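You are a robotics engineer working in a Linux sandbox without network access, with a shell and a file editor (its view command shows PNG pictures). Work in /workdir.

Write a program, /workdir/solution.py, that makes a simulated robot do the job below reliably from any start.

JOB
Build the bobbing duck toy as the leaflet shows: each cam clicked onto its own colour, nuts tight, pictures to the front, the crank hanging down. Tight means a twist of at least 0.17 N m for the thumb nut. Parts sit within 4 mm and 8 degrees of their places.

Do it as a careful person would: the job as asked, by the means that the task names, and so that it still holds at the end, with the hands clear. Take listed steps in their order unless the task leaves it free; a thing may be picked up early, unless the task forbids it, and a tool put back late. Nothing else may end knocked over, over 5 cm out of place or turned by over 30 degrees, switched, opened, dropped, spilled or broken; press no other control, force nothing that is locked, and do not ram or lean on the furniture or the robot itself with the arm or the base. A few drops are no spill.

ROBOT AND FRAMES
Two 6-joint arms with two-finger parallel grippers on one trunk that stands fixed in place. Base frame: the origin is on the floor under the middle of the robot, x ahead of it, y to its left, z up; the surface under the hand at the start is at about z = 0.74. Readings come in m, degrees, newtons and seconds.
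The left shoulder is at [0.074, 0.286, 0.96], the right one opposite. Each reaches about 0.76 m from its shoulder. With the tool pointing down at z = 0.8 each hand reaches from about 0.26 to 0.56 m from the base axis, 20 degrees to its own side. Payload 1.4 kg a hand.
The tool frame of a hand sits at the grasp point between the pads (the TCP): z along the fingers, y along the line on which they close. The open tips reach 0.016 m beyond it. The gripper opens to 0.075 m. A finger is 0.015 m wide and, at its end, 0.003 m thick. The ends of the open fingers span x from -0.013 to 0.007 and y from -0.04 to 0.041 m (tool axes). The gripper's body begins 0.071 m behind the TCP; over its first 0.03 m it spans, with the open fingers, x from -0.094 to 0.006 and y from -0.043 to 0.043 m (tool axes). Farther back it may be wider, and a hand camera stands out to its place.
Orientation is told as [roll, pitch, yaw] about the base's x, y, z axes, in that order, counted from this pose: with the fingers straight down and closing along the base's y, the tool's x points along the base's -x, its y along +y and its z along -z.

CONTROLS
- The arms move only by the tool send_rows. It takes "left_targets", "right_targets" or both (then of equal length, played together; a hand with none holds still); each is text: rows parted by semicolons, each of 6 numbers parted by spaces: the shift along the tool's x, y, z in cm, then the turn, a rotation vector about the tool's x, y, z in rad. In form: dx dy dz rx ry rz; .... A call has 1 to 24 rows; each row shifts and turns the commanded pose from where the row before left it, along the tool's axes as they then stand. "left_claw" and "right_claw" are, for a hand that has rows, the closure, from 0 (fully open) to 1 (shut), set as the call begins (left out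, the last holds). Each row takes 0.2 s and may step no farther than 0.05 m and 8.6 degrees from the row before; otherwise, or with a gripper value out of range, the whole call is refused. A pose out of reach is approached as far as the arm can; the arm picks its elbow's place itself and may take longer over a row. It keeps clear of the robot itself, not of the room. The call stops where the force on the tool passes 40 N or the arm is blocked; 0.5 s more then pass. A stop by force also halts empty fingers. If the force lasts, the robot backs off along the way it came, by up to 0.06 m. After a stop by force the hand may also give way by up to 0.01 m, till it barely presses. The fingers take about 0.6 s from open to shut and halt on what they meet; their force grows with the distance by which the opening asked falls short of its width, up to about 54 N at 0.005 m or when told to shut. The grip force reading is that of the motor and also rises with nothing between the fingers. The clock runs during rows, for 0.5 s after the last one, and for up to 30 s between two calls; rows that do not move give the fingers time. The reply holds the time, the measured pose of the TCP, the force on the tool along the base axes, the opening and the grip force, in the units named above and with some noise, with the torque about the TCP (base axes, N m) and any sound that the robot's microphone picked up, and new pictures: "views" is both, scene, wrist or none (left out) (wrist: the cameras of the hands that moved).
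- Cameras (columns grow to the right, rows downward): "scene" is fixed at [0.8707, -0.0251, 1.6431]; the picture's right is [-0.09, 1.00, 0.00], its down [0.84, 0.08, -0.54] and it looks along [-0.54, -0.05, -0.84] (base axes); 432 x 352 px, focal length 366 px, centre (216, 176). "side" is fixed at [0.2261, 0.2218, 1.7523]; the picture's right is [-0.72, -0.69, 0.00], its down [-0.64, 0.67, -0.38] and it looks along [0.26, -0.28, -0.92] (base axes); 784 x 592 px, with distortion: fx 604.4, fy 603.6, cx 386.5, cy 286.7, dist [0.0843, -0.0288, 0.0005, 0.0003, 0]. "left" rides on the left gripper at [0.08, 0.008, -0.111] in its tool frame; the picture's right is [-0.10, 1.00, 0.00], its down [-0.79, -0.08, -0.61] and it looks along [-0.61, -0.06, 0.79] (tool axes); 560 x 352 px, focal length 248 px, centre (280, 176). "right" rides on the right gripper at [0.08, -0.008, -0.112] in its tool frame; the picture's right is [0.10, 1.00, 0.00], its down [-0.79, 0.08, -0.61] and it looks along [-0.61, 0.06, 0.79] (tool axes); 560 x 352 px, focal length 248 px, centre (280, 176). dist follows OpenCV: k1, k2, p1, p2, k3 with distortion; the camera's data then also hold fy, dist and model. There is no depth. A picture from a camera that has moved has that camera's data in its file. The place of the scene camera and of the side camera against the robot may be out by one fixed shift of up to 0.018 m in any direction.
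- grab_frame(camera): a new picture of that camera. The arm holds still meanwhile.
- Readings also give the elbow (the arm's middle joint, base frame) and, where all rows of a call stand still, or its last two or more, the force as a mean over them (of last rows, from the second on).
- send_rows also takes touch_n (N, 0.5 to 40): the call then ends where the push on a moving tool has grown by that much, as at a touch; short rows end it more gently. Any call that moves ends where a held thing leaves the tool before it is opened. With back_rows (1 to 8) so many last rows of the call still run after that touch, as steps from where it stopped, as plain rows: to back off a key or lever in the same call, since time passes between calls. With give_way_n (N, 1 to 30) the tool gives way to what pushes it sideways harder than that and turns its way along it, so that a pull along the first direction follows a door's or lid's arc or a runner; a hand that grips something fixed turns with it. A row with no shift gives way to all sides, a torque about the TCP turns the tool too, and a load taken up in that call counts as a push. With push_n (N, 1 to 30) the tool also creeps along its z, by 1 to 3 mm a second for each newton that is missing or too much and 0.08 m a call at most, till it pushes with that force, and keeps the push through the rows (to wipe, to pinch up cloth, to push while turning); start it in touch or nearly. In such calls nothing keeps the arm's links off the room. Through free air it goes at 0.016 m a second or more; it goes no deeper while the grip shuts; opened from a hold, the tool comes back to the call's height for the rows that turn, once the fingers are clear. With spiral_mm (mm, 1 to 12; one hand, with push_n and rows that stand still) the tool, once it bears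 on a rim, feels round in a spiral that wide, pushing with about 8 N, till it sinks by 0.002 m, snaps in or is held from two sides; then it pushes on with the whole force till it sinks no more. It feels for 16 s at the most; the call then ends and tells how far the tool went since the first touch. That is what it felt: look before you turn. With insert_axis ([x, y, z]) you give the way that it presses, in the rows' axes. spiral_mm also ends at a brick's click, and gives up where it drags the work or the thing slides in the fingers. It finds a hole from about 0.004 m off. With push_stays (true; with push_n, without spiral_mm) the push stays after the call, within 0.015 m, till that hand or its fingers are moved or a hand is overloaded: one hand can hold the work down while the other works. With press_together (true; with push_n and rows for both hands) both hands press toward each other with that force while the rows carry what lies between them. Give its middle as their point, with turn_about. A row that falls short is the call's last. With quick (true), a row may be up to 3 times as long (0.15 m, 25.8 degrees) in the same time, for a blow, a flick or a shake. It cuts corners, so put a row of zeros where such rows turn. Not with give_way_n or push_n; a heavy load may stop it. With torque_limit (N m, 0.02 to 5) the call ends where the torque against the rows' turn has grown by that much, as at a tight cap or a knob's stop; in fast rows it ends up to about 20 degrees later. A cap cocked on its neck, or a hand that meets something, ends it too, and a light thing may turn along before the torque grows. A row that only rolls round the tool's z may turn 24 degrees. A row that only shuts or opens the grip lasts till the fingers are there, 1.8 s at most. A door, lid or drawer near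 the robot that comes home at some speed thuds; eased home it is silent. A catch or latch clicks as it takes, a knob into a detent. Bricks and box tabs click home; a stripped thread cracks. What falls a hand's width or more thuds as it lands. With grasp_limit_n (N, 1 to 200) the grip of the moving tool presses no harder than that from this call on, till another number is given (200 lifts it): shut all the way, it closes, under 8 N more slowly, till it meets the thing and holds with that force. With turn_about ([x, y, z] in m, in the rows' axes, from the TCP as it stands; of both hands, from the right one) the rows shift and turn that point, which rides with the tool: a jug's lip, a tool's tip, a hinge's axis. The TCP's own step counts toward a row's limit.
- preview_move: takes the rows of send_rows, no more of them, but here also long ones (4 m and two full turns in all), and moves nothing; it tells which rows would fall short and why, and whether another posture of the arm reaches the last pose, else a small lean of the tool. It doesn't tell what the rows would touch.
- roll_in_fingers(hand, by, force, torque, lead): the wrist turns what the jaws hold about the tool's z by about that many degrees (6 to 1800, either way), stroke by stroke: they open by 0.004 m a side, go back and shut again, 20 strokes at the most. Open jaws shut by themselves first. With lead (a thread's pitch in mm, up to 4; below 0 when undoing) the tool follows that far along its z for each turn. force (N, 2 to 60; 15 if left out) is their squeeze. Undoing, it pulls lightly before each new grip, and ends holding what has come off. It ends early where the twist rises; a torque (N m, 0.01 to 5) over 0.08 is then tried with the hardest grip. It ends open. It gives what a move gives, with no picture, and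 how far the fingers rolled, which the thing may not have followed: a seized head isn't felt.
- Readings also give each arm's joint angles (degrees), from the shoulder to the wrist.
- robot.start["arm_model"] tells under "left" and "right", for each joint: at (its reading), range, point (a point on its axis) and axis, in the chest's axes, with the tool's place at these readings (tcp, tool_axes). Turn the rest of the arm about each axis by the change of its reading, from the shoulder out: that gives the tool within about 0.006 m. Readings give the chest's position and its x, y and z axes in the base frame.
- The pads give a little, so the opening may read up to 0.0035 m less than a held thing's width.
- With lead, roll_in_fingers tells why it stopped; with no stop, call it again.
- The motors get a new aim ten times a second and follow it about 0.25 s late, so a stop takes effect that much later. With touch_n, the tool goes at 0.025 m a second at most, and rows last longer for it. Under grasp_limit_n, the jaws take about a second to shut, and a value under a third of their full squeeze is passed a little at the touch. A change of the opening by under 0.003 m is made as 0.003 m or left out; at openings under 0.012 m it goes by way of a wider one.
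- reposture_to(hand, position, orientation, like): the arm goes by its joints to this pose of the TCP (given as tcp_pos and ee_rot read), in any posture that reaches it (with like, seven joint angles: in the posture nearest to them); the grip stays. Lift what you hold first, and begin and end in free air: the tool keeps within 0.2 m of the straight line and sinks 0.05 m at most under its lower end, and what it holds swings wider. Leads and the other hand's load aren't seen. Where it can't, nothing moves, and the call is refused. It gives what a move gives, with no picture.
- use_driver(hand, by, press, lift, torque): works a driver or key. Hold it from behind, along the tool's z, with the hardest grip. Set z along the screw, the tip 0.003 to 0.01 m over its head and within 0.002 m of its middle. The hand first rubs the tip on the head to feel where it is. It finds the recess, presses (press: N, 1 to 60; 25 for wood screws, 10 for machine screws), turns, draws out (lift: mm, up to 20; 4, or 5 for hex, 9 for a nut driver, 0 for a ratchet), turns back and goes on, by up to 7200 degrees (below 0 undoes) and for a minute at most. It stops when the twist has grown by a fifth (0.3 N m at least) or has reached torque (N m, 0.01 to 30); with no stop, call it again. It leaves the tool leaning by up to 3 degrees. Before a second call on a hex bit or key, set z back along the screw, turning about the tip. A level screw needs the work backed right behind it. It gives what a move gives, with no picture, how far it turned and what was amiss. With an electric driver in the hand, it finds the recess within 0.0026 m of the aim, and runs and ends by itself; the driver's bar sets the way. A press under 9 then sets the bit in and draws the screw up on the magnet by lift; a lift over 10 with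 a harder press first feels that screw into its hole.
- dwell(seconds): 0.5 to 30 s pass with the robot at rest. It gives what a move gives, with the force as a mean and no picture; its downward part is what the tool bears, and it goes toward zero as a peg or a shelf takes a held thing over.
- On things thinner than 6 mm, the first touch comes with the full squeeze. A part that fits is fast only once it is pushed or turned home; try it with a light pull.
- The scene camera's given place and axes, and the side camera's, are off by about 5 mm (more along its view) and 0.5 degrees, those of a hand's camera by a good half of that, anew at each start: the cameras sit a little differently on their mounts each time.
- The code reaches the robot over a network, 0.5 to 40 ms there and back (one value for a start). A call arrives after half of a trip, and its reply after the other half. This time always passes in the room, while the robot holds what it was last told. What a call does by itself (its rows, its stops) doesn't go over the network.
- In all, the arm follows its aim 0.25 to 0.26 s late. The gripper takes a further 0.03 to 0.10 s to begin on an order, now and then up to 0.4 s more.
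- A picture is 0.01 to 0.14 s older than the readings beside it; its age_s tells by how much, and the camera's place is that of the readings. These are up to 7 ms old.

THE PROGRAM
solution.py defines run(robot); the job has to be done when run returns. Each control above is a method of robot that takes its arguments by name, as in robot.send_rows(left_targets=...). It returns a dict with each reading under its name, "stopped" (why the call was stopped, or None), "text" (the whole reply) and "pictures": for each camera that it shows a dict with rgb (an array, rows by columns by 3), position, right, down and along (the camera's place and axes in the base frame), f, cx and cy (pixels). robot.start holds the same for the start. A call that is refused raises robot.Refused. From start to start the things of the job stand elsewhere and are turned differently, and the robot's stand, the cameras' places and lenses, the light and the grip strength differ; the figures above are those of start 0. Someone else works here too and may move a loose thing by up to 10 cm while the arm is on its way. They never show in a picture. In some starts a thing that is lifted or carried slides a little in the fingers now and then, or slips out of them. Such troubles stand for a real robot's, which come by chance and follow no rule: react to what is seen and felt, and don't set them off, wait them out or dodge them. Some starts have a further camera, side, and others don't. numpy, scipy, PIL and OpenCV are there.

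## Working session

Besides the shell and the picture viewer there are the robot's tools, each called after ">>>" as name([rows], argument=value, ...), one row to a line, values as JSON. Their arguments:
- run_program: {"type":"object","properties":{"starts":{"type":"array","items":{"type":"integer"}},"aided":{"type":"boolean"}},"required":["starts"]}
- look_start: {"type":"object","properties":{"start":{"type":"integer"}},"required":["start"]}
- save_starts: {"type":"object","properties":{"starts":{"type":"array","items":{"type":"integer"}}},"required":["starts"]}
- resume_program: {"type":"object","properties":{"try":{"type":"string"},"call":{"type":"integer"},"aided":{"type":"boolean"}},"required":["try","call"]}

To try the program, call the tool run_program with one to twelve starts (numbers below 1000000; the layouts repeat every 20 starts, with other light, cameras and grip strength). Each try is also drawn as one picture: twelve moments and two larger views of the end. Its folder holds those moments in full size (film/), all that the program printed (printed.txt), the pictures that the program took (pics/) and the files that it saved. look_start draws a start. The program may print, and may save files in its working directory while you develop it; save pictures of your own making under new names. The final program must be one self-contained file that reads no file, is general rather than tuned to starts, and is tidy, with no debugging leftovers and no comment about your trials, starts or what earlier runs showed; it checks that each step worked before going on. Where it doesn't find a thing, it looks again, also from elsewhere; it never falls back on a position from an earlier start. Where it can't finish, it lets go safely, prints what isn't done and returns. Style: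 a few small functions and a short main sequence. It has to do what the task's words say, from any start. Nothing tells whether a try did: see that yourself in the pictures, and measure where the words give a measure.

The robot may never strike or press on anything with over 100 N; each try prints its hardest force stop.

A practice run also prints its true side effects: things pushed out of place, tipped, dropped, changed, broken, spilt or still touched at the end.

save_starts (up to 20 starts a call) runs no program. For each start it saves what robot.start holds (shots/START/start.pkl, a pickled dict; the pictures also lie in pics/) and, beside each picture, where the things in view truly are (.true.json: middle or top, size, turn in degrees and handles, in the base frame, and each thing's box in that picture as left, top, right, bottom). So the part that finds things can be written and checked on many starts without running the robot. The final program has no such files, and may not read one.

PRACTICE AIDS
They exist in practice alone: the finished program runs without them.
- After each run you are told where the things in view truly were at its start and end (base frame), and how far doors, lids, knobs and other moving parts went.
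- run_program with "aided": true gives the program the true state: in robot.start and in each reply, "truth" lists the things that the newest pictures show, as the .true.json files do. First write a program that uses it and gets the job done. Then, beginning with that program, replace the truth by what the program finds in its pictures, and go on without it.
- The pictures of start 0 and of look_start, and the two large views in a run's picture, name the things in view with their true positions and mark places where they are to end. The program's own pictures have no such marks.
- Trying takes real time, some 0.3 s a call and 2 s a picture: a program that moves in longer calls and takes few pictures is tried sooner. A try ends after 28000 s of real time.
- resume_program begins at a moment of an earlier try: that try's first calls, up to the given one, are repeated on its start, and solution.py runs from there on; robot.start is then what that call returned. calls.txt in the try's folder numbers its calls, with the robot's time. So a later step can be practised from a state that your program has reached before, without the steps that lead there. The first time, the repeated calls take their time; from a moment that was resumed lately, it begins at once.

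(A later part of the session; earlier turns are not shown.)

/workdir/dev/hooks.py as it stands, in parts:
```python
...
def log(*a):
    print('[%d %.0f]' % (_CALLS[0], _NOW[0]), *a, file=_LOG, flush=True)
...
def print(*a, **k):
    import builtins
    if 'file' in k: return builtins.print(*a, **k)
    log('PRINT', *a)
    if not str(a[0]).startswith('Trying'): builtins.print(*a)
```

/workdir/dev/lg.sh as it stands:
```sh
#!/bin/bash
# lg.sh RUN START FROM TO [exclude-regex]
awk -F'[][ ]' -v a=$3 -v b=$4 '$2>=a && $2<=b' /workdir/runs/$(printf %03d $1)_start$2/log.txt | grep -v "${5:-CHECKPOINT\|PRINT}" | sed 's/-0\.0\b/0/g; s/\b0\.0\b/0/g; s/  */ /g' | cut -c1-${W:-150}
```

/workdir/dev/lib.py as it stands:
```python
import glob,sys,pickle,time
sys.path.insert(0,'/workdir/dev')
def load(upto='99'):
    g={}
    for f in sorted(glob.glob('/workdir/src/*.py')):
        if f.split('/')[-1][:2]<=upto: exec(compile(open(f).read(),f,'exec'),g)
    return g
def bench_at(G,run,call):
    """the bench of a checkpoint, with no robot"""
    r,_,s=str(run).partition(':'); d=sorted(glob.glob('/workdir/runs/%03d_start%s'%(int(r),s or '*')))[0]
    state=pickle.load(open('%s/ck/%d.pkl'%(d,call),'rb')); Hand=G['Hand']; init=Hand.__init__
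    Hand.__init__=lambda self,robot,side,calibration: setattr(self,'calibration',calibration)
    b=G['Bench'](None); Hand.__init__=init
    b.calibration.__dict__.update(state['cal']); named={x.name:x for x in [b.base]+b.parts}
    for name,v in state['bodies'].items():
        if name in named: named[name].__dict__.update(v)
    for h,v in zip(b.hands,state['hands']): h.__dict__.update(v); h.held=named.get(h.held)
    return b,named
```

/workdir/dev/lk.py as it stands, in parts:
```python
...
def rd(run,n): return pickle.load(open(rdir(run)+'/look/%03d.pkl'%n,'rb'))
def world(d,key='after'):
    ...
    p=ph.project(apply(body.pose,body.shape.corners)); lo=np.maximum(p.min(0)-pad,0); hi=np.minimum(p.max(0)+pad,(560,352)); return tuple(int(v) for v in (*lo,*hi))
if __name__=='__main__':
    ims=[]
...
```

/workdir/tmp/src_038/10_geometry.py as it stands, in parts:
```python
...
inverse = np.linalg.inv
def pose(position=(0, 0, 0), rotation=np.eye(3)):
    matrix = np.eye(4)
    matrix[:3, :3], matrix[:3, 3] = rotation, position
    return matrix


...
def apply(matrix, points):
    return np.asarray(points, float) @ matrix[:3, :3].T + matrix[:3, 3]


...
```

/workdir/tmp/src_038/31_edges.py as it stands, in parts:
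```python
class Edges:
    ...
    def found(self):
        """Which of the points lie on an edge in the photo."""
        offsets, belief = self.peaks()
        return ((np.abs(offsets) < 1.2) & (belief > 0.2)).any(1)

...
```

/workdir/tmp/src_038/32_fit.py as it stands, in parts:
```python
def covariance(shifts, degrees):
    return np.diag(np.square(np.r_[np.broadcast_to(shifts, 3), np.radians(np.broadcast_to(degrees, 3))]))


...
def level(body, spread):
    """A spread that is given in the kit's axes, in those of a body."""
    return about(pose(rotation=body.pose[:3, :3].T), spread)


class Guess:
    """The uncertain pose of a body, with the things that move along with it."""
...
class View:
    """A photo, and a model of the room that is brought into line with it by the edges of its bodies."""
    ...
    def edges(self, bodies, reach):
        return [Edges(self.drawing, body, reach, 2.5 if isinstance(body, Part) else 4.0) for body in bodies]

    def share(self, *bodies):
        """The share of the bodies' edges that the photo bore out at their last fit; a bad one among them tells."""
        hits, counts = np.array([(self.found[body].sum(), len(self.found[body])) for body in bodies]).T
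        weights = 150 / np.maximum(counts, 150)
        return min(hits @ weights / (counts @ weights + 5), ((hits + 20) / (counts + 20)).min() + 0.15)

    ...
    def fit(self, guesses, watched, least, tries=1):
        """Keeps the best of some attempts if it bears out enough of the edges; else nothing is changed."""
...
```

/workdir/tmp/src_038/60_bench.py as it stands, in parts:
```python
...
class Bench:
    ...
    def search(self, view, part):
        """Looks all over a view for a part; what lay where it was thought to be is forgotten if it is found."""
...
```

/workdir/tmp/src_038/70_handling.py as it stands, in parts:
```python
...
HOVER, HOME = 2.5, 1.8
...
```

```bash
cd /workdir && grep -n "CHECKPOINT" runs/038_start28/log.txt | tail -14 | cut -c1-80; W=135 dev/lg.sh 38 28 640 735 "CHECKPOINT\|PRINT" | head -75
```

```text
560:[858 1382] CHECKPOINT carry blue cam's rod call 858
626:[934 1474] CHECKPOINT carry blue cam's rod call 934
646:[962 1509] CHECKPOINT carry red cam's duck call 962
672:[994 1552] CHECKPOINT carry green cam's duck call 994
692:[1017 1586] CHECKPOINT carry blue cam's duck call 1017
695:[1017 1586] CHECKPOINT carry blue cam's duck call 1017
698:[1017 1586] CHECKPOINT carry blue cam's duck call 1017
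701:[1017 1586] CHECKPOINT carry blue cam's duck call 1017
704:[1017 1586] CHECKPOINT carry blue cam's duck call 1017
707:[1017 1586] CHECKPOINT carry blue cam's duck call 1017
710:[1017 1586] CHECKPOINT carry blue cam's duck call 1017
713:[1017 1586] CHECKPOINT carry blue cam's duck call 1017
716:[1017 1586] CHECKPOINT carry blue cam's duck call 1017
719:[1017 1586] CHECKPOINT carry blue cam's duck call 1017
[640 1134] LOOK 100 r (0.2 -0.7 -0.1 | 0.3 -0.1 0) 1.00/535 1.00/71 0.00/0 
[640 1134] fit green cam's rod ok 0.89/56 (-0.3 1.6 0 | -0.1 0 0.5) s1
[642 1137] LOOK 101 r (0 -0.1 0.8 | 0.1 -0.1 0) 0.99/525 1.00/74 0.00/0 
[642 1137] fit green cam's rod ok 0.78/68 (0 1.1 0 | 0 0 0.2) s1
[645 1141] take -> width 9.2/9.2 grasp off (0.4 0 -0.8 | 0 0.2 0)
[645 1141] put green cam's rod -> pond deck (0 0 -18.1 | 0 0 90.0)
[647 1146] LOOK 102 r (-0.6 0.5 -1.2 | -0.1 0.2 0.2) 0.97/589 0.99/442 1.00/95 
[647 1146] fit green cam's rod ok 0.76/54 (-0.3 -0.5 0 | -0.3 0.3 0.1) s1
[647 1146] fit pond deck ok 0.94/341 (-0.7 0.6 0 | 0 -0.1 0.2) s2
[650 1150] LOOK 103 r (0.7 0.2 0.1 | 0 0 -0.1) 0.98/495 0.99/425 1.00/171 
[650 1150] fit green cam's rod ok 0.78/58 (-0.9 -0.5 -0.1 | -0.3 0.7 0.1) s2
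[650 1150] fit pond deck ok 0.97/360 (-0.8 0.5 -0.1 | 0 -0.1 0.1) s2
[653 1153] slide_in [0. 0.] from (0.2 -0.6 37.1 | -0.3 0 -0.2)
[656 1157] press 4 ((0, 0, 0),) (0.3 -0.4 30.4 | -0.5 -0.4 0) -> (0.3 -0.7 30.3 | -1.1 -0.7 0) [2.2, 1.3, 6.2]
[657 1158] press 4 ((0, 1.5, 0),) (0.3 -0.7 30.3 | -1.1 -0.7 0) -> (0.1 -0.8 29.9 | -1.5 0.2 0) [-5.4, -3.2, 3.5]
[658 1160] press 4 ((0, -1.5, 0),) (0.1 -0.8 29.9 | -1.5 0.2 0) -> (-0.2 -1.3 30.4 | -2.2 -0.8 0.1) [0.8, 1.4, 8.5]
[659 1161] press 4 ((1.5, 0, 0),) (-0.2 -1.3 30.4 | -2.2 -0.8 0.1) -> (-0.1 -1.1 30.1 | -1.7 -0.9 0) [-2.6, -1.6, 5.3]
[660 1162] press 4 ((-1.5, 0, 0),) (-0.1 -1.1 30.1 | -1.7 -0.9 0) -> (0.2 -1.2 30.3 | -3.1 -1.4 0.1) [1.6, 0.9, 8.4]
[661 1163] press 8 ((0, 0, 0),) (0.2 -1.2 30.3 | -3.1 -1.4 0.1) -> (0.3 -1.6 29.7 | -3.5 -1.6 0.3) [-0.1, -0.2, 10.5]
[662 1164] press 8 ((0, 1.5, 0),) (0.3 -1.6 29.7 | -3.5 -1.6 0.3) -> (0.6 -1.0 29.4 | -4.0 -1.0 0.4) [-2.5, -2.3, 10.1]
[663 1165] press 8 ((0, -1.5, 0),) (0.6 -1.0 29.4 | -4.0 -1.0 0.4) -> (0.6 -1.4 29.5 | -4.4 -2.4 0.5) [0.5, 1.4, 12.0]
[664 1166] press 8 ((1.5, 0, 0),) (0.6 -1.4 29.5 | -4.4 -2.4 0.5) -> (0.3 -1.3 29.4 | -3.9 -2.5 0.8) [-3.3, -0.8, 9.6]
[665 1167] press 8 ((-1.5, 0, 0),) (0.3 -1.3 29.4 | -3.9 -2.5 0.8) -> (0.9 -1.5 29.7 | -5.3 -3.2 0.9) [-0.3, 0.1, 12.3]
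[665 1167] slide_in -> False (0.9 -1.5 29.7 | -5.3 -3.2 0.9)
[667 1169] LOOK 104 r (0.2 -0.1 0.1 | 0 0 0) 0.99/373 0.98/390 1.00/92 
[667 1169] fit green cam's rod ok 0.77/56 (0.2 -0.7 0.1 | -0.5 0 0) s2
[667 1169] fit pond deck ok 0.97/361 (-0.8 0.5 -0.1 | 0 -0.1 0.2) s2
[669 1172] slide_in [0. 0.] from (0.4 -0.5 36.0 | -0.2 -0.1 0.1)
[672 1176] press 4 ((0, 0, 0),) (0.2 0 30.8 | -0.3 -0.2 0.1) -> (0.2 -0.3 30.8 | -0.6 -0.4 0.1) [-0.1, 0, 6.5]
[673 1177] press 4 ((0, 1.5, 0),) (0.2 -0.3 30.8 | -0.6 -0.4 0.1) -> (0.6 0.5 30.3 | -0.8 0.2 0) [-2.3, -2.4, 4.8]
[674 1178] press 4 ((0, -1.5, 0),) (0.6 0.5 30.3 | -0.8 0.2 0) -> (0.4 -0.4 30.7 | -1.4 -0.9 0.2) [2.4, 1.3, 8.9]
[675 1179] press 4 ((1.5, 0, 0),) (0.4 -0.4 30.7 | -1.4 -0.9 0.2) -> (0.8 -0.1 30.6 | -0.5 -1.0 0.5) [2.2, 1.5, 6.8]
[676 1180] press 4 ((-1.5, 0, 0),) (0.8 -0.1 30.6 | -0.5 -1.0 0.5) -> (0.2 -0.5 30.8 | -2.0 -1.4 0.5) [2.9, 1.2, 8.8]
[677 1181] press 8 ((0, 0, 0),) (0.2 -0.5 30.8 | -2.0 -1.4 0.5) -> (0.1 -0.7 30.1 | -2.1 -1.4 0.6) [1.1, 1.4, 12.1]
[678 1182] press 8 ((0, 1.5, 0),) (0.1 -0.7 30.1 | -2.1 -1.4 0.6) -> (0.6 -0.1 29.5 | -2.5 -0.6 0.6) [-2.7, -2.9, 8.9]
[679 1184] press 8 ((0, -1.5, 0),) (0.6 -0.1 29.5 | -2.5 -0.6 0.6) -> (0.4 -0.7 29.9 | -3.0 -1.7 0.7) [0.2, 0.9, 13.4]
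[680 1185] press 8 ((1.5, 0, 0),) (0.4 -0.7 29.9 | -3.0 -1.7 0.7) -> (0.5 -0.5 29.6 | -2.3 -1.7 0.5) [-2.1, -0.2, 9.5]
[681 1186] press 8 ((-1.5, 0, 0),) (0.5 -0.5 29.6 | -2.3 -1.7 0.5) -> (0.7 -0.5 29.8 | -3.5 -2.3 0.6) [-2.6, -0.8, 11.1]
[681 1186] slide_in -> False (0.7 -0.5 29.8 | -3.5 -2.3 0.6)
[683 1188] LOOK 105 r (0.1 0.2 0 | 0 0 0) 0.98/436 0.98/408 1.00/133 
[683 1188] fit green cam's rod ok 0.86/58 (-0.8 -0.7 -0.1 | -0.5 0.7 0.1) s2
[683 1188] fit pond deck ok 0.97/358 (-0.7 0.6 -0.1 | 0 -0.1 0.2) s2
[689 1193] slide_in [0. 0.] from (0.9 -2.4 36.0 | -0.3 -0.2 -0.1)
[692 1197] press 4 ((0, 0, 0),) (1.3 -1.1 30.3 | -0.7 -0.5 0.2) -> (1.3 -1.4 30.1 | -1.1 -0.7 0.2) [-0.1, 0.1, 8.9]
[693 1198] press 4 ((0, 1.5, 0),) (1.3 -1.4 30.1 | -1.1 -0.7 0.2) -> (1.8 -0.9 30.0 | -1.3 -0.1 0.5) [-4.3, -3.0, 6.8]
[694 1199] press 4 ((0, -1.5, 0),) (1.8 -0.9 30.0 | -1.3 -0.1 0.5) -> (1.4 -1.4 30.3 | -1.7 -1.5 0.5) [0.4, 0.1, 8.9]
[695 1200] press 4 ((1.5, 0, 0),) (1.4 -1.4 30.3 | -1.7 -1.5 0.5) -> (1.0 -1.1 30.0 | -1.1 -1.5 0.4) [-3.4, -2.0, 4.8]
[696 1201] press 4 ((-1.5, 0, 0),) (1.0 -1.1 30.0 | -1.1 -1.5 0.4) -> (1.7 -1.2 30.4 | -2.3 -2.1 0.2) [2.2, 1.2, 8.9]
[697 1202] press 8 ((0, 0, 0),) (1.7 -1.2 30.4 | -2.3 -2.1 0.2) -> (1.7 -1.3 29.7 | -2.9 -2.4 0.3) [-3.2, -2.1, 10.0]
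[698 1204] press 8 ((0, 1.5, 0),) (1.7 -1.3 29.7 | -2.9 -2.4 0.3) -> (1.8 -1.4 29.6 | -3.2 -1.7 0.2) [-3.2, -3.0, 9.6]
[699 1205] press 8 ((0, -1.5, 0),) (1.8 -1.4 29.6 | -3.2 -1.7 0.2) -> (1.5 -2.1 29.9 | -3.8 -3.2 0.3) [-0.1, 0.5, 12.4]
[700 1206] press 8 ((1.5, 0, 0),) (1.5 -2.1 29.9 | -3.8 -3.2 0.3) -> (1.1 -2.1 29.4 | -3.4 -3.4 0.1) [-3.3, -1.5, 9.5]
[701 1207] press 8 ((-1.5, 0, 0),) (1.1 -2.1 29.4 | -3.4 -3.4 0.1) -> (1.6 -1.7 29.7 | -4.9 -4.3 0.2) [0.3, 0, 13.3]
[701 1207] slide_in -> False (1.6 -1.7 29.7 | -4.9 -4.3 0.2)
[703 1209] LOOK 106 r (0 -0.2 0.2 | 0 0 0) 0.98/384 0.97/390 1.00/105 
[703 1209] fit green cam's rod ok 0.79/57 (0 -0.7 0.1 | -0.5 0.1 0) s2
[703 1209] fit pond deck ok 0.97/361 (-0.7 0.6 -0.1 | 0 -0.1 0.2) s2
[709 1214] slide_in [0. 0.8] from (1.7 -0.2 35.6 | 0 -0.1 0.1)
[712 1218] press 4 ((0, 0, 0),) (1.5 0 30.6 | -0.5 -0.5 0.1) -> (1.6 -0.1 30.8 | -0.7 -0.6 0.1) [1.2, 0.8, 8.7]
[713 1219] press 4 ((0, 1.5, 0),) (1.6 -0.1 30.8 | -0.7 -0.6 0.1) -> (1.9 0.1 30.5 | -0.7 -0.1 0.4) [-2.6, -2.7, 5.6]
[714 1220] press 4 ((0, -1.5, 0),) (1.9 0.1 30.5 | -0.7 -0.1 0.4) -> (1.7 -0.1 30.6 | -1.1 -1.5 0.3) [-1.2, -1.7, 5.4]
[715 1222] press 4 ((1.5, 0, 0),) (1.7 -0.1 30.6 | -1.1 -1.5 0.3) -> (1.5 -0.4 30.6 | -0.5 -1.5 0.4) [-3.4, -0.7, 4.3]
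[716 1223] press 4 ((-1.5, 0, 0),) (1.5 -0.4 30.6 | -0.5 -1.5 0.4) -> (2.0 -0.5 30.6 | -2.0 -2.2 0.6) [1.6, 0.7, 8.3]
[717 1224] press 8 ((0, 0, 0),) (2.0 -0.5 30.6 | -2.0 -2.2 0.6) -> (1.7 -0.6 30.3 | -2.3 -2.4 0.7) [-2.6, -1.8, 11.2]
[718 1225] press 8 ((0, 1.5, 0),) (1.7 -0.6 30.3 | -2.3 -2.4 0.7) -> (2.0 -0.1 29.8 | -2.3 -1.9 0.9) [-1.8, -3.8, 8.9]
[719 1226] press 8 ((0, -1.5, 0),) (2.0 -0.1 29.8 | -2.3 -1.9 0.9) -> (1.3 -1.0 30.5 | -2.8 -2.9 0.9) [0.7, 1.1, 12.6]
[720 1227] press 8 ((1.5, 0, 0),) (1.3 -1.0 30.5 | -2.8 -2.9 0.9) -> (1.3 -0.6 29.9 | -2.2 -2.8 0.8) [-3.7, -2.3, 8.8]
[721 1228] press 8 ((-1.5, 0, 0),) (1.3 -0.6 29.9 | -2.2 -2.8 0.8) -> (2.2 -0.5 30.3 | -3.5 -3.4 0.8) [0.6, 0.3, 12.4]
[721 1228] slide_in -> False (2.2 -0.5 30.3 | -3.5 -3.4 0.8)
[723 1230] LOOK 107 r (0.3 -0.3 0 | 0 0 -0.1) 0.99/413 0.98/393 0.99/122 
[723 1230] fit green cam's rod ok 0.83/58 (-1.6 -0.6 -0.2 | -0.4 1.3 0.1) s2
[723 1230] fit pond deck ok 0.97/362 (-0.7 0.6 0 | 0 -0.1 0.1) s2
[727 1234] slide_in [-0. -0.8] from (-0.6 -0.2 38.3 | -0.1 -0.1 -0.1)
[730 1238] press 4 ((0, 0, 0),) (0 -1.3 31.1 | -0.7 -0.5 0) -> (0.1 -1.9 30.5 | -1.1 -0.7 0.1) [1.1, -0.3, 8.0]
[731 1239] press 4 ((0, 1.5, 0),) (0.1 -1.9 30.5 | -1.1 -0.7 0.1) -> (0.9 -1.0 30.4 | -1.1 -0.2 0.4) [-1.5, -1.1, 6.4]
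```

```bash
cd /workdir && W=135 dev/lg.sh 38 28 725 934 "CHECKPOINT\|PRINT\|press\|LOOK\|pond deck ok" | head -60; python3 dev/lk.py 38:28 100,101,103 "green cam's rod"
```

```text
[727 1234] slide_in [-0. -0.8] from (-0.6 -0.2 38.3 | -0.1 -0.1 -0.1)
[739 1248] slide_in -> False (1.5 -1.8 29.8 | -5.1 -3.1 0.9)
[741 1250] fit green cam's rod ok 0.88/55 (-1.2 -0.7 -0.2 | -0.5 1.0 0.1) s2
[743 1252] slide_in [0.8 0. ] from (-0.6 -0.6 37.0 | 0.1 0.1 0.1)
[755 1266] slide_in -> False (0.9 -2.5 30.0 | -5.0 -3.2 1.6)
[757 1268] fit green cam's rod ok 0.74/56 (0.4 -0.6 0.1 | -0.4 -0.1 0) s1
[759 1271] slide_in [-0.8 0. ] from (0 0.9 36.7 | 0.1 0 0.2)
[771 1285] slide_in -> False (0 -0.7 30.2 | -4.4 -1.9 0.4)
[773 1287] fit green cam's rod ok 0.70/56 (0.2 -0.6 0.1 | -0.4 0 0) s1
[779 1292] slide_in [0. 0.] from (-1.1 0.9 37.0 | 0.2 0.2 -0.1)
[792 1307] slide_in -> False (2.1 -2.7 30.4 | -4.4 -3.3 -0.2)
[794 1309] fit green cam's rod ok 0.75/56 (0.3 -0.6 0.1 | -0.4 -0.1 0) s1
[796 1311] slide_in [0. 0.] from (-0.3 -0.3 35.9 | -0.1 0.2 -0.1)
[809 1326] slide_in -> False (0.1 -1.1 30.3 | -5.8 -2.5 0.2)
[811 1329] fit green cam's rod ok 0.83/58 (-0.6 -0.8 0 | -0.5 0.5 0) s2
[812 1330] slide_in [1.1 1.1] from (1.4 -1.4 36.3 | 0.3 0 0)
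[825 1346] slide_in -> False (1.5 -1.8 30.0 | -4.8 -2.6 0.9)
[827 1348] fit green cam's rod ok 0.75/56 (0.3 -0.6 0.1 | -0.4 0 0) s2
[829 1350] slide_in [-1.1 -1.1] from (-0.6 0.8 35.9 | 0.2 0 0.1)
[842 1365] slide_in -> False (0.1 -0.2 29.8 | -6.3 -4.1 0.3)
[844 1367] fit green cam's rod ok 0.83/54 (-0.1 -0.6 0.1 | -0.4 0.3 0.1) s1
[850 1372] slide_in [-1.1 1.1] from (1.5 1.9 37.2 | 0 -0.1 0.1)
[854 1378] slide_in -> True (-0.2 3.0 -2.7 | 0.3 0.2 0.1)
[858 1382] fit green cam's rod ok 0.84/46 (-0.6 -0.1 0.1 | -0.1 1.3 0.4) s1
[858 1382] DONE green cam's rod (-4.0 0.4 -1.7 | -0.3 1.5 0.7)
[858 1382] take blue cam's rod right w10 lean 10 leeway 10
[861 1390] fit blue cam's rod ok 0.89/56 (-0.1 1.5 0 | -0.1 0 0.2) s1
[863 1393] fit blue cam's rod ok 0.89/71 (-0.2 0.1 0 | 0 0 0.3) s0
[867 1398] take -> width 8.9/8.9 grasp off (-0.6 0 -1.5 | 0 0 0)
[867 1398] put blue cam's rod -> pond deck (0 -45.0 -20.1 | 0 0 90.0)
[869 1404] fit blue cam's rod ok 0.74/61 (-1.5 -0.2 0 | -0.1 1.2 0) s2
[872 1407] fit blue cam's rod ok 0.85/60 (-0.7 -0.2 -0.1 | -0.1 0.5 0) s1
[872 1407] slide_in [0. 0.] from (-0.5 0 38.0 | -0.4 0.2 0)
[874 1410] slide_in -> False (-1.2 1.0 34.2 | -0.2 0.2 -0.1)
[876 1412] fit blue cam's rod ok 0.81/59 (-0.8 0 0 | 0 0.6 0.1) s1
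[878 1414] slide_in [0. 0.] from (0 0.3 37.9 | 0.1 0.1 0)
[880 1416] slide_in -> False (0.7 -1.4 33.9 | -0.3 -0.1 0)
[882 1418] fit blue cam's rod ok 0.75/60 (0.2 -0.3 0.4 | -0.2 0.1 0) s1
[888 1423] slide_in [0. 0.] from (-0.3 -0.3 38.0 | 0 0.1 0)
[890 1425] slide_in -> False (0.4 -1.0 34.3 | -0.2 -0.1 0)
[892 1427] fit blue cam's rod ok 0.82/63 (-1.5 -0.5 -0.1 | -0.3 1.1 0.1) s2
[893 1428] slide_in [0. 0.8] from (1.3 -0.2 37.6 | -0.1 0 0.1)
[906 1444] slide_in -> False (2.4 -0.7 32.7 | -4.7 -2.1 -0.4)
[908 1446] fit blue cam's rod ok 0.77/61 (0.2 -0.3 0.1 | -0.2 -0.2 0) s1
[914 1451] slide_in [-0. -0.8] from (-0.6 0.7 37.9 | 0.2 0 0.2)
[916 1453] slide_in -> False (-0.8 -0.4 34.1 | -0.4 0 -0.2)
[918 1455] fit blue cam's rod ok 0.83/61 (-1.3 -0.3 -0.2 | -0.1 0.9 0.1) s1
[919 1456] slide_in [0.8 0. ] from (0.3 -0.7 37.3 | 0.2 -0.1 -0.1)
[921 1459] slide_in -> False (0.1 -1.8 33.7 | -0.2 0 0)
[923 1461] fit blue cam's rod ok 0.82/61 (-0.1 -0.4 0.2 | -0.3 0.2 0) s1
[926 1464] slide_in [-0.8 0. ] from (-0.5 1.2 38.5 | 0 0.2 0.2)
[930 1469] slide_in -> True (-1.2 3.1 -2.4 | 0.4 0.2 -0.1)
[934 1474] fit blue cam's rod ok 0.90/44 (-0.4 -0.2 0.1 | -0.6 0.8 -0.3) s1
[934 1474] NOT HOME blue cam's rod (-3.7 -0.8 -2.0 | -0.8 1.2 -0.3)
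[934 1474] take blue cam's rod right w10 lean 9 leeway 17
```

View /workdir/tmp/a.png

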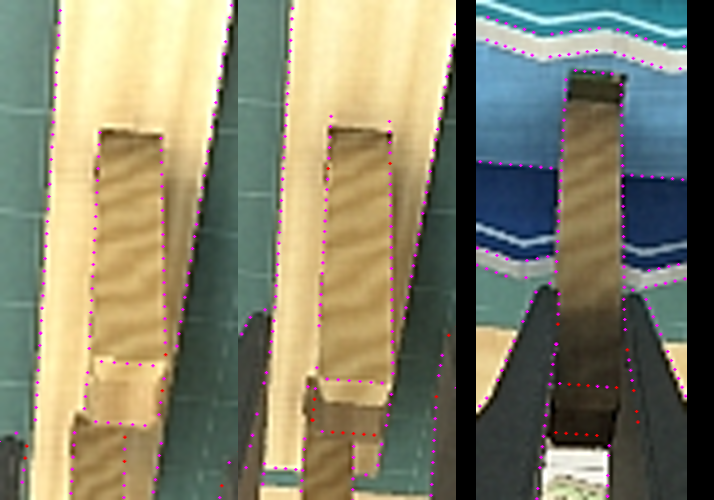

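```bash
cd /workdir && cat > dev/t30.py <<'E'
import glob,re,sys,numpy as np,collections
np.set_printoptions(precision=1,suppress=True,linewidth=200)
rows=collections.defaultdict(list)
for d in sorted(glob.glob('runs/%03d_start*'%int(sys.argv[1]))):
    held=None; seen=set(); fits=[]
    for l in open(d+'/log.txt'):
        m=re.match(r'\[(\d+) (\d+)\] (.*)',l)
        if not m: continue
        x=m.group(3).strip()
        if x.startswith('take ') and '->' not in x: fits=[]; taking=True
        if x.startswith('take ->'): taking=False
        if x.startswith('fit ') and held is None and 'taking' in dir() and taking: fits.append([float(t) for t in re.search(r'\((.*)\)',x).group(1).replace('|','').split()])
        if x.startswith('put '): held=x[4:].split(' ->')[0]; mat='-> mat' in x; n=0
        if x.startswith('slide_in ['): n+=1
        if x.startswith('slide_in -> True') and held and not mat and held not in seen:
            seen.add(held); v=[float(t) for t in re.search(r'\((.*)\)',x).group(1).replace('|','').split()]
            rows[held.split()[-1]].append((d[-2:],held[:5],n,np.array(v),np.sum(fits,0) if fits else None))
        if x.startswith(('DONE','NOT HOME','TROUBLE')): held=None
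for k,v in rows.items():
    a=np.array([r[3] for r in v]); print(k,len(v),'mean',a.mean(0),'sd',a.std(0),'pecks',np.bincount([r[2] for r in v])[1:])
    if k in sys.argv[2:]:
        for r in v: print('   ',*r)
E
python3 dev/t30.py 38 rod cheek deck
```

```text
cheek 22 mean [ 0.3 -0.5 -0.9 -0.2 -0.1  0. ] sd [0.6 0.8 0.9 0.3 0.2 0.1] pecks [17  1  1  2  1]
    20 right 1 [ 0.9  0.1 -0.2 -0.3 -0.6  0. ] [ 0.1  0.1  0.  -0.1  0.  -0.4]
    20 left  1 [ 0.4  0.5 -0.4  0.1 -0.2 -0. ] [ 0.  -0.1  0.   0.   0.  -0.2]
    21 right 5 [-0.4 -2.3 -2.2 -0.5  0.1 -0. ] [ 0.   0.1  0.   0.  -0.1 -0.3]
    21 left  1 [ 0.  -1.5 -1.7 -0.4 -0.1 -0.2] [ 0.   0.2  0.   0.  -0.1 -0.1]
    23 right 1 [-0.8  0.7 -0.4  0.1  0.1  0. ] [-0.1  0.   0.   0.   0.   0. ]
    23 left  1 [-0.6 -0.5 -0.6 -0.2 -0.1  0.1] [ 0.   0.   0.   0.   0.  -0.1]
    24 right 2 [ 0.  -1.3 -1.9 -0.2  0.1 -0.1] [ 0.   0.3  0.   0.  -0.1 -0.3]
    24 left  4 [-0.1  0.2 -1.5 -0.2  0.   0.1] [ 0.   0.   0.   0.1 -0.1  0.1]
    27 right 1 [ 0.1 -0.9 -0.3 -0.3 -0.1  0.2] [0.  0.1 0.1 0.  0.  0.5]
    27 left  1 [ 0.2  0.1 -0.9  0.2  0.2  0.1] [0. 0. 0. 0. 0. 0.]
    28 right 1 [ 0.7 -1.4 -0.6 -0.6 -0.5  0.1] [ 0.2  0.2  0.  -0.1  0.  -0.8]
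    28 left  1 [ 0.3 -1.2 -0.7 -0.5 -0.4  0.1] [-0.1  0.   0.   0.  -0.1 -0.1]
    32 right 4 [ 1.4 -0.9 -3.2 -0.4 -0.3  0.2] [ 0.1  0.2  0.  -0.1 -0.1 -0.6]
    32 left  1 [-0.2 -0.5 -2.8 -0.3 -0.1  0.1] [ 0.  -0.1  0.   0.  -0.1  0. ]
    34 right 1 [ 0.4 -0.9 -0.5  0.1 -0.2 -0.2] [ 0.   0.2  0.  -0.1 -0.1 -0.4]
    34 left  3 [-0.5 -0.7 -0.9 -0.2  0.1 -0.1] [ 0.   0.1  0.   0.1 -0.1  0. ]
    35 right 1 [ 1.3 -0.8 -0.8 -0.2 -0.3 -0. ] [-0.1  0.1  0.  -0.2  0.1 -0.8]
    35 left  1 [ 0.1 -0.4 -0.3 -0.1  0.2 -0.1] [ 0.   0.   0.   0.   0.  -0.2]
    38 right 1 [ 1.4  1.   0.3  0.2 -0.4 -0.1] [ 0.   0.2  0.  -0.1  0.  -0.4]
    38 left  1 [ 1.   0.9  0.1  0.3 -0.3  0. ] [ 0.   0.2  0.  -0.1 -0.1 -0.3]
    39 right 1 [ 0.4 -0.7 -0.6 -0.2 -0.3 -0. ] [ 0.1  0.3  0.  -0.1 -0.1 -0.4]
    39 left  1 [-0.3  0.2 -0.2  0.2  0.1 -0. ] [-0.1  0.2  0.   0.  -0.2  0.1]
shaft 11 mean [-0.4  0.1 -0.5 -0.   0.1 -0. ] sd [0.5 0.6 0.4 0.1 0.2 0.1] pecks [10  1]
cam 32 mean [ 0.   0.3 -0.3  0.  -0.1 -0. ] sd [0.6 0.7 0.7 0.2 0.3 0.2] pecks [31  1]
deck 10 mean [-0.2 -0.3 -0.   0.3 -0.2  0. ] sd [0.6 0.7 0.8 1.  1.1 0.1] pecks [7 2 0 0 0 0 1]
    20 pond  1 [-0.1 -0.5 -0.4 -0.  -0.1  0. ] [-0.2  0.1  0.2 -0.1  0.   0. ]
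    21 pond  1 [ 0.1 -0.1 -0.5 -0.1 -0.3  0.1] [-0.3 -0.1  0.2  0.2  0.1  0. ]
    23 pond  1 [ 0.  -0.8 -0.6 -0.3 -0.   0.1] [-0.3  0.   0.1  0.   0.2 -0.1]
    24 pond  2 [-1.3  0.9 -0.6  0.7  1.   0.1] [-0.5  0.1  0.4 -0.1  0.7  0.1]
    27 pond  7 [-0.9 -0.7  0.8 -0.1  0.1  0.1] [-0.4  0.1  0.2  0.   0.3  0.1]
    28 pond  1 [ 0.1 -0.  -0.7 -0.   0.6 -0.1] [-0.4  0.   0.  -0.1  0.1  0. ]
    32 pond  1 [ 0.4  1.1  0.3  3.1 -3.3  0.1] [-0.3  0.   0.2  0.   0.3  0. ]
    35 pond  2 [-0.6 -1.  -0.9 -0.2  0.3  0. ] [-0.4 -0.1  0.3  0.   0.1  0. ]
    38 pond  1 [ 0.6 -1.3  1.  -0.1 -0.4 -0.1] [-0.3  0.   0.2 -0.1  0.1  0. ]
    39 pond  1 [ 0.1 -0.3  1.4 -0.1 -0.  -0. ] [-0.5 -0.1  0.3 -0.1  0.3  0. ]
nut 19 mean [ 0.3 -0.2 -1.2 -0.1 -0.1  0. ] sd [0.7 0.8 1.3 0.2 0.2 0.2] pecks [16  0  2  0  0  0  0  0  0  0  0  0  0  0  0  0  1]
wave 16 mean [-0.1 -0.  -0.7 -0.1 -0.1 -0. ] sd [0.4 0.4 1.3 0.5 0.4 0.1] pecks [16]
rod 21 mean [-0.3  0.6 -1.8  0.1  0.  -0. ] sd [0.7 1.2 0.6 0.2 0.2 0.1] pecks [15  3  1  0  0  0  1  0  0  0  0  1]
    21 red c 1 [-1.3  1.4 -0.9  0.3  0.3 -0.1] [ 0.   0.3  0.   0.  -0.1 -0.5]
    21 green 2 [ 0.2  1.4 -1.9  0.3  0.1 -0.1] [ 0.   0.3  0.   0.  -0.1  0.7]
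    21 blue  1 [-0.1 -0.5 -2.2 -0.   0.  -0.1] [ 0.2 -1.7  0.   0.1 -0.1  1.7]
    23 red c 1 [-0.3  2.7 -0.8  0.5  0.1 -0.3] [-0.2  0.5  0.   0.  -0.1  1.7]
    23 green 2 [ 0.5  1.2 -1.   0.2 -0.2 -0.1] [ 0.1  0.5  0.   0.  -0.1 -0.2]
    23 blue  1 [ 0.5 -0.7 -2.1 -0.3 -0.2  0. ] [-0.3  1.5  0.   0.   0.   1.3]
    27 red c 1 [-0.   0.8 -1.2  0.1 -0.2  0.1] [ 0.2 -1.6  0.   0.1  0.  -0.8]
    27 green 1 [ 0.1 -0.3 -1.  -0.1 -0.1 -0.1] [ 0.2  0.3  0.   0.   0.2 -0.6]
    27 blue  1 [ 0.  -0.7 -2.2 -0.1 -0.3 -0. ] [ 0.2 -1.4  0.   0.   0.   0.3]
    28 red c 1 [-0.4 -0.2 -2.   0.1  0.1 -0. ] [ 0.1 -1.3  0.   0.1  0.  -0.3]
    28 green 12 [-0.2  3.  -2.7  0.3  0.2  0.1] [-0.3  2.7  0.  -0.1  0.   0.7]
    28 blue  7 [-1.2  3.1 -2.4  0.4  0.2 -0.1] [-0.3  1.6  0.  -0.1  0.   0.5]
    35 red c 1 [-0.   0.8 -2.3  0.3 -0.1  0.1] [ 0.4 -0.2  0.   0.1  0.   0.6]
    35 green 1 [-2.  -0.9 -2.2 -0.2  0.7 -0.1] [-1.8 -0.2  0.   0.1 -0.1 -0.1]
    35 blue  1 [-2.1  0.3 -2.5  0.1  0.3  0.3] [-1.7 -0.1  0.   0.1 -0.1 -0.5]
    38 red c 1 [-0.3  1.6 -1.5  0.4  0.1  0.1] [ 0.   0.7  0.   0.  -0.1  0.7]
    38 green 2 [-0.2  0.4 -1.  -0.  -0.2 -0. ] [-0.3  1.6  0.  -0.1  0.   1.6]
    38 blue  1 [-0.1  1.  -1.8  0.  -0.1  0.3] [-0.3  1.7  0.  -0.1  0.   1.1]
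    39 red c 1 [-0.3 -0.3 -2.3 -0.   0.2 -0.1] [ 0.1 -1.6  0.   0.  -0.1 -0.2]
    39 green 1 [ 0.2 -0.2 -1.7  0.1 -0.1  0. ] [ 0.2 -1.4  0.   0.1  0.  -0.3]
    39 blue  3 [-0.1 -0.7 -2.6 -0.2  0.1  0. ] [ 0.1 -1.4  0.   0.   0.  -0.2]
duck 15 mean [ 0.1 -0.1 -1.4 -0.   0.1 -0.1] sd [0.5 0.6 0.7 0.2 0.1 0.1] pecks [11  4]
bulrush 4 mean [-0.   0.1 -0.4 -0.  -0.   0.1] sd [0.3 0.3 1.3 0.1 0.1 0.2] pecks [4]
```

```bash
cd /workdir && W=150 dev/lg.sh 38 32 10 75 "CHECKPOINT\|PRINT" | head -48; python3 - <<'E'
import pickle,glob
for f in sorted(glob.glob('/workdir/shots/*/start.pkl'))[:30]:
    s=pickle.load(open(f,'rb')); print(f.split('/')[-2],[(k,round(v['f'],1),v['cx'],v['cy'],'dist' in v) for k,v in s['pictures'].items() if k in('left','right')],end='; ')
E
```

```text
[10 24] LOOK 3 r (4.0 -0.2 -0.7 | -0.2 0.1 0.1) 0.88/760 0.87/115 0.99/295 
[10 24] search blue cam (50.9 -269.5 20.5 | 0 0 3.9) 0.6s
[10 24] search green cam (50.7 -205.4 13.3 | 0 -0.2 179.5) 0.6s
[10 24] search red cam (35.9 -346.1 5.0 | 77.7 54.0 54.0) 0.6s
[10 24] search red cam's duck (-55.5 -273.3 1.0 | 0 -0.1 0.6) 2.9s
[10 24] search green cam's duck (-34.9 -201.4 0 | 0.1 -0.1 1.1) 2.5s
[10 24] search blue cam's duck (-34.8 -345.3 0 | -0.1 -0.2 -0.3) 2.0s
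[10 24] search left nut (-135.4 -225.4 1.0 | 0 -0.1 0.3) 1.0s
[10 24] search right nut (-135.2 -305.2 0 | 0 0 21.6) 0.7s
[10 24] take right cheek left w58 lean 30 leeway 24
[14 44] LOOK 4 l (0.9 8.2 0.3 | 1.1 -0.2 0.2) 0.85/137 0.98/140 0.00/0 
[14 44] fit right cheek ok 0.89/184 (0.1 0.1 0 | 0 -0.1 0) s0
[17 48] LOOK 5 l (-0.3 -0.2 -0.1 | -0.1 0 -0.1) 0.84/233 0.97/266 0.00/0 
[17 48] fit right cheek ok 0.77/193 (0 0.1 0 | -0.1 0 -0.6) s0
[20 52] take -> width 57.1/57.1 grasp off (0.1 0 0.4 | 0 0.1 0)
[20 52] put right cheek -> base (0 -100.0 18.0 | 0 0 0)
[23 60] LOOK 6 l (-7.9 -0.4 -4.4 | 0.2 0.4 0) 0.81/351 0.92/104 0.89/198 
[23 60] fit right cheek ok 0.88/183 (0.5 -0.8 0.9 | -0.1 -0.2 0.1) s3
[26 63] LOOK 7 l (-0.1 -0.3 0.5 | -0.1 -0.1 0) 0.80/341 0.92/99 0.89/192 
[26 63] fit right cheek ok 0.91/188 (0.5 -0.5 0.9 | 0.1 -0.2 0.2) s3
[32 68] slide_in [0. 0.] from (0.4 -1.1 15.0 | -0.1 -0.1 -0.1)
[34 70] press 2 () (0.6 -1.4 11.1 | -0.3 -0.1 0) -> (0.5 -1.9 11.0 | -0.4 -0.1 0.1) [0.3, -1.0, 4.6]
[34 70] slide_in -> False (0.5 -1.9 11.0 | -0.4 -0.1 0.1)
[36 72] LOOK 8 l (0.1 0 -0.1 | 0 0 0) 0.79/345 0.94/100 0.88/205 
[36 72] fit right cheek ok 0.71/193 (0.8 0.7 0.5 | 1.3 -0.5 0) s3
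[37 73] slide_in [0. 0.] from (0 0.2 15.1 | 0.3 0 0)
[39 75] press 2 () (0.6 -0.9 10.8 | -0.2 -0.2 0) -> (0.1 -1.1 10.2 | -0.4 -0.2 0.1) [2.2, -2.8, 6.2]
[41 78] press 8 ((0, 0, 0),) (0.2 -1.9 9.9 | -0.6 -0.2 0) -> (0.3 -3.2 9.4 | -0.8 -0.2 0.1) [0.8, -1.9, 10.0]
[42 79] press 8 ((0, 1.5, 0),) (0.3 -3.2 9.4 | -0.8 -0.2 0.1) -> (-0.4 -3.6 9.2 | -1.2 0.5 -0.1) [-3.7, 3.6, 7.8]
[43 80] press 8 ((0, -1.5, 0),) (-0.4 -3.6 9.2 | -1.2 0.5 -0.1) -> (-1.5 -4.0 9.4 | -1.8 -0.4 -0.4) [3.3, -3.6, 11.0]
[44 82] press 8 ((1.5, 0, 0),) (-1.5 -4.0 9.4 | -1.8 -0.4 -0.4) -> (-1.5 -4.5 9.3 | -1.0 0 -0.3) [-3.3, 3.2, 8.9]
[45 83] press 8 ((-1.5, 0, 0),) (-1.5 -4.5 9.3 | -1.0 0 -0.3) -> (-1.1 -3.8 9.2 | -2.3 -0.1 -0.3) [0.6, -0.7, 11.8]
[46 84] press 15 ((0, 0, 0),) (-1.1 -3.8 9.2 | -2.3 -0.1 -0.3) -> (-2.1 -4.3 8.0 | -2.7 -0.1 -0.3) [0.3, 0.6, 17.8]
[47 85] press 15 ((0, 1.5, 0),) (-2.1 -4.3 8.0 | -2.7 -0.1 -0.3) -> (-2.4 -3.6 7.6 | -2.6 0.7 -0.3) [-3.5, 2.7, 14.6]
[48 86] press 15 ((0, -1.5, 0),) (-2.4 -3.6 7.6 | -2.6 0.7 -0.3) -> (-3.7 -4.6 8.0 | -3.3 0.1 -0.5) [0.3, 0.8, 17.0]
[49 87] press 15 ((1.5, 0, 0),) (-3.7 -4.6 8.0 | -3.3 0.1 -0.5) -> (-3.7 -4.6 7.7 | -2.8 0.4 -0.5) [-1.4, 2.4, 15.2]
[50 88] press 15 ((-1.5, 0, 0),) (-3.7 -4.6 7.7 | -2.8 0.4 -0.5) -> (-3.0 -4.2 7.8 | -4.1 0 -0.4) [0.7, -0.2, 18.0]
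[51 89] press 22 ((0, 0, 0),) (-3.0 -4.2 7.8 | -4.1 0 -0.4) -> (-5.6 -3.7 4.9 | -4.2 0.5 -0.6) [0.7, 0.5, 23.3]
[52 90] press 22 ((0, 1.5, 0),) (-5.6 -3.7 4.9 | -4.2 0.5 -0.6) -> (-5.2 -3.5 4.9 | -4.2 0.9 -0.6) [-2.2, 1.3, 22.0]
[53 92] press 22 ((0, -1.5, 0),) (-5.2 -3.5 4.9 | -4.2 0.9 -0.6) -> (-7.0 -3.6 4.9 | -4.7 0.5 -0.7) [1.0, 0.3, 22.5]
[54 93] press 22 ((1.5, 0, 0),) (-7.0 -3.6 4.9 | -4.7 0.5 -0.7) -> (-7.0 -4.4 4.9 | -3.9 0.8 -0.8) [-0.5, 2.9, 21.8]
[55 94] press 22 ((-1.5, 0, 0),) (-7.0 -4.4 4.9 | -3.9 0.8 -0.8) -> (-6.6 -3.2 4.5 | -5.3 0.3 -0.7) [-0.2, 0.7, 22.5]
[55 94] slide_in -> False (-6.6 -3.2 4.5 | -5.3 0.3 -0.7)
[57 97] LOOK 9 l (1.9 0.3 0 | 0 -0.1 0.3) 0.77/300 0.93/104 0.93/210 
[57 97] fit right cheek ok 0.78/211 (0.7 1.1 0.7 | 1.7 -0.4 0) s4
[59 99] slide_in [0. 0.] from (0.5 0.5 16.4 | 0 0.1 -0.1)
[62 103] press 8 ((0, 0, 0),) (1.9 -2.6 9.9 | -0.5 -0.2 0.1) -> (1.8 -3.7 9.6 | -0.9 -0.3 0.2) [1.7, -2.1, 11.2]
[63 104] press 8 ((0, 1.5, 0),) (1.8 -3.7 9.6 | -0.9 -0.3 0.2) -> (2.0 -3.6 9.0 | -1.0 0.4 0.2) [-4.9, 5.1, 8.7]
0 [('right', 248.2, 280.0, 176.0, False), ('left', 248.2, 280.0, 176.0, False)]; 1 [('right', 248.2, 280.0, 176.0, False), ('left', 248.2, 280.0, 176.0, False)]; 10 [('right', 248.2, 280.0, 176.0, False), ('left', 248.2, 280.0, 176.0, False)]; 11 [('right', 248.2, 280.0, 176.0, False), ('left', 248.2, 280.0, 176.0, False)]; 12 [('right', 248.2, 280.0, 176.0, False), ('left', 248.2, 280.0, 176.0, False)]; 13 [('right', 248.2, 280.0, 176.0, False), ('left', 248.2, 280.0, 176.0, False)]; 14 [('right', 248.2, 280.0, 176.0, False), ('left', 248.2, 280.0, 176.0, False)]; 15 [('right', 248.2, 280.0, 176.0, False), ('left', 248.2, 280.0, 176.0, False)]; 16 [('right', 248.2, 280.0, 176.0, False), ('left', 248.2, 280.0, 176.0, False)]; 17 [('right',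 248.2, 280.0, 176.0, False), ('left', 248.2, 280.0, 176.0, False)]; 18 [('right', 248.2, 280.0, 176.0, False), ('left', 248.2, 280.0, 176.0, False)]; 19 [('right', 248.2, 280.0, 176.0, False), ('left', 248.2, 280.0, 176.0, False)]; 2 [('right', 248.2, 280.0, 176.0, False), ('left', 248.2, 280.0, 176.0, False)]; 3 [('right', 248.2, 280.0, 176.0, False), ('left', 248.2, 280.0, 176.0, False)]; 4 [('right', 248.2, 280.0, 176.0, False), ('left', 248.2, 280.0, 176.0, False)]; 5 [('right', 248.2, 280.0, 176.0, False), ('left', 248.2, 280.0, 176.0, False)]; 6 [('right', 248.2, 280.0, 176.0, False), ('left', 248.2, 280.0, 176.0, False)]; 7 [('right', 248.2, 280.0, 176.0, False), ('left', 248.2, 280.0, 176.0, False)]; 8 [('right', 248.2, 280.0, 176.0, False), ('left', 248.2, 280.0, 176.0, False)]; 9 [('right', 248.2, 280.0, 176.0, False), ('left', 248.2, 280.0, 176.0, False)]; 
```

```bash
cd /workdir && cat > dev/t31.py <<'E'
from lk import *
# per-body camera-frame offsets: how far each body would like to move along the line of sight
def offs(run,n,names):
    d=rd(run,n); ph,B=world(d)
    if d['held']: 
        tool=ph.pose@inverse(d['mount']); B[d['held']].pose=tool@inverse(d['grasp'])
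    out=[]
    for name in names:
        bs=[b for k,b in B.items() if k.startswith(name) ] if name in('finger',) else [B[name]] if name in B else []
        if not bs: continue
        v=View(ph,list(B.values())); before=[b.pose for b in bs]
        if sum(len(e.points) for e in v.edges(bs,3))<25: continue
        g=Guess(bs[0],level(bs[0],covariance(3,0.1 if name!=d['held'] else 1)),bs[1:]); v.fit([g],bs,0.3,1)
        s=bs[0].pose[:3,3]-before[0][:3,3]; c=np.concatenate([e.points for e in v.edges(bs,3)]).mean(0); s=apply(bs[0].pose@inverse(before[0]),c)-c
        los=c-ph.pose[:3,3]; dist=np.linalg.norm(los); los/=dist
        out.append('%s %.2f/%d d%.0f los%+.1f x%.1f'%(name[-6:],v.share(*bs),sum(len(v.found[b]) for b in bs),dist,s@los,np.linalg.norm(s-los*(s@los))))
        for b,p in zip(bs,before): b.pose=p
    print(run,n,d['side'][0],'held' if d['held'] else '    ',' | '.join(out))
if __name__=='__main__':
    for a in sys.argv[2:]:
        run,ns=a.split('/')
        for n in ns.split(','): offs(run,int(n),['mat','racks','base','finger']+sys.argv[1].split(','))
E
python3 dev/t31.py "right cheek" 38:32/4,5,6,7,8 38:21/4,5,6,7 38:24/4,5,6,7 38:20/4,5,6,7 38:38/4,5,6,7
```

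```text
38:32 4 l      mat 0.82/134 d247 los+0.4 x0.2 | racks 0.95/142 d209 los-0.3 x0.0 | finger 0.55/257 d111 los-0.0 x0.2 |  cheek 0.88/184 d173 los+0.2 x0.0
38:32 5 l      mat 0.81/232 d206 los+0.3 x0.8 | racks 0.93/264 d177 los-0.5 x0.1 | finger 0.54/255 d111 los-0.0 x0.2 |  cheek 0.77/192 d151 los+0.2 x0.1
38:32 6 l held mat 0.79/350 d253 los-0.4 x0.7 | racks 0.88/104 d256 los-0.2 x0.1 | base 0.85/197 d158 los-0.6 x0.1 | finger 0.53/219 d109 los-0.1 x0.2 |  cheek 0.90/196 d152 los+0.1 x1.4
38:32 7 l held mat 0.78/341 d257 los+0.3 x0.1 | racks 0.88/100 d257 los-0.3 x0.1 | base 0.87/192 d158 los-0.6 x0.2 | finger 0.53/218 d109 los-0.0 x0.2 |  cheek 0.88/205 d152 los-0.2 x1.3
38:32 8 l held mat 0.76/345 d256 los-0.1 x0.3 | racks 0.89/100 d258 los-0.5 x0.2 | base 0.86/204 d159 los-0.6 x0.1 | finger 0.53/220 d110 los-0.1 x0.2 |  cheek 0.77/209 d152 los-0.2 x1.3
38:21 4 l      mat 0.88/289 d240 los+0.4 x0.3 | racks 0.96/213 d213 los-0.6 x0.1 | finger 0.57/248 d118 los-0.0 x0.2 |  cheek 0.73/158 d177 los-0.2 x0.0
38:21 5 l      mat 0.89/359 d202 los+0.4 x0.6 | racks 0.95/255 d185 los-0.2 x0.1 | finger 0.60/241 d117 los+0.1 x0.2 |  cheek 0.84/171 d156 los-0.2 x0.0
38:21 6 l held mat 0.80/383 d265 los+0.4 x0.2 | racks 0.89/101 d265 los-0.4 x0.1 | base 0.92/187 d181 los-0.7 x0.0 | finger 0.55/214 d117 los+0.1 x0.2 |  cheek 0.89/192 d157 los-0.8 x0.5
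38:21 7 l held mat 0.82/372 d252 los+0.8 x0.4 | racks 0.91/105 d253 los-0.4 x0.0 | base 0.86/203 d166 los-0.9 x0.2 | finger 0.61/215 d117 los+0.1 x0.2 |  cheek 0.84/153 d155 los-0.7 x0.6
38:24 4 r      mat 0.80/588 d275 los+0.3 x0.2 | racks 0.94/103 d321 los+0.2 x0.2 | base 0.94/283 d296 los-0.8 x0.1 | finger 0.64/211 d113 los-0.1 x0.1
38:24 5 l      mat 0.90/154 d243 los+0.5 x0.5 | racks 0.95/177 d203 los-0.3 x0.0 | finger 0.58/267 d110 los+0.0 x0.2 |  cheek 0.90/191 d170 los+0.1 x0.0
38:24 6 l      mat 0.89/248 d201 los+0.3 x0.7 | racks 0.94/271 d174 los-0.4 x0.1 | finger 0.58/267 d110 los-0.0 x0.1 |  cheek 0.80/191 d149 los-0.1 x0.0
38:24 7 l held mat 0.84/348 d260 los+0.5 x0.2 | racks 0.90/102 d261 los-0.4 x0.1 | base 0.89/201 d164 los-0.5 x0.0 | finger 0.54/230 d109 los+0.1 x0.2 |  cheek 0.86/187 d152 los-0.3 x0.9
38:20 4 l      mat 0.92/116 d244 los-0.2 x0.3 | racks 0.95/105 d202 los-0.3 x0.1 | finger 0.67/256 d115 los-0.1 x0.2 |  cheek 0.93/204 d167 los-0.1 x0.0
38:20 5 l      mat 0.89/221 d215 los-0.1 x0.4 | racks 0.92/276 d169 los-0.2 x0.1 | finger 0.62/251 d114 los+0.0 x0.1 |  cheek 0.94/200 d151 los-0.1 x0.0
38:20 6 l held mat 0.95/311 d270 los+0.5 x0.3 | racks 0.93/103 d264 los-0.8 x0.2 | base 0.93/192 d166 los-0.9 x0.1 | finger 0.61/218 d113 los-0.0 x0.2 |  cheek 0.90/188 d152 los-0.4 x0.2
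38:20 7 l held mat 0.91/289 d247 los+0.3 x0.3 | racks 0.91/104 d259 los-0.5 x0.2 | base 0.93/215 d152 los-0.3 x0.0 | finger 0.60/218 d113 los-0.1 x0.2 |  cheek 0.93/173 d149 los-0.8 x0.2
38:38 4 r      mat 0.92/596 d274 los+0.4 x0.5 | racks 0.94/106 d319 los-0.2 x0.1 | base 0.95/282 d295 los-0.4 x0.0 | finger 0.74/211 d111 los-0.1 x0.1
38:38 5 l      mat 0.93/160 d253 los+0.5 x0.4 | racks 0.96/188 d207 los-0.3 x0.0 | finger 0.60/252 d113 los+0.1 x0.1 |  cheek 0.84/191 d175 los+0.0 x0.0
38:38 6 l      mat 0.89/260 d201 los+0.7 x0.8 | racks 0.95/256 d178 los-0.4 x0.1 | finger 0.55/248 d113 los-0.0 x0.1 |  cheek 0.83/194 d152 los-0.0 x0.0
38:38 7 l held mat 0.86/333 d264 los+0.7 x0.1 | racks 0.92/101 d268 los-0.4 x0.1 | base 0.87/207 d172 los-0.6 x0.0 | finger 0.54/217 d112 los+0.1 x0.2 |  cheek 0.88/206 d154 los-0.2 x0.9
```

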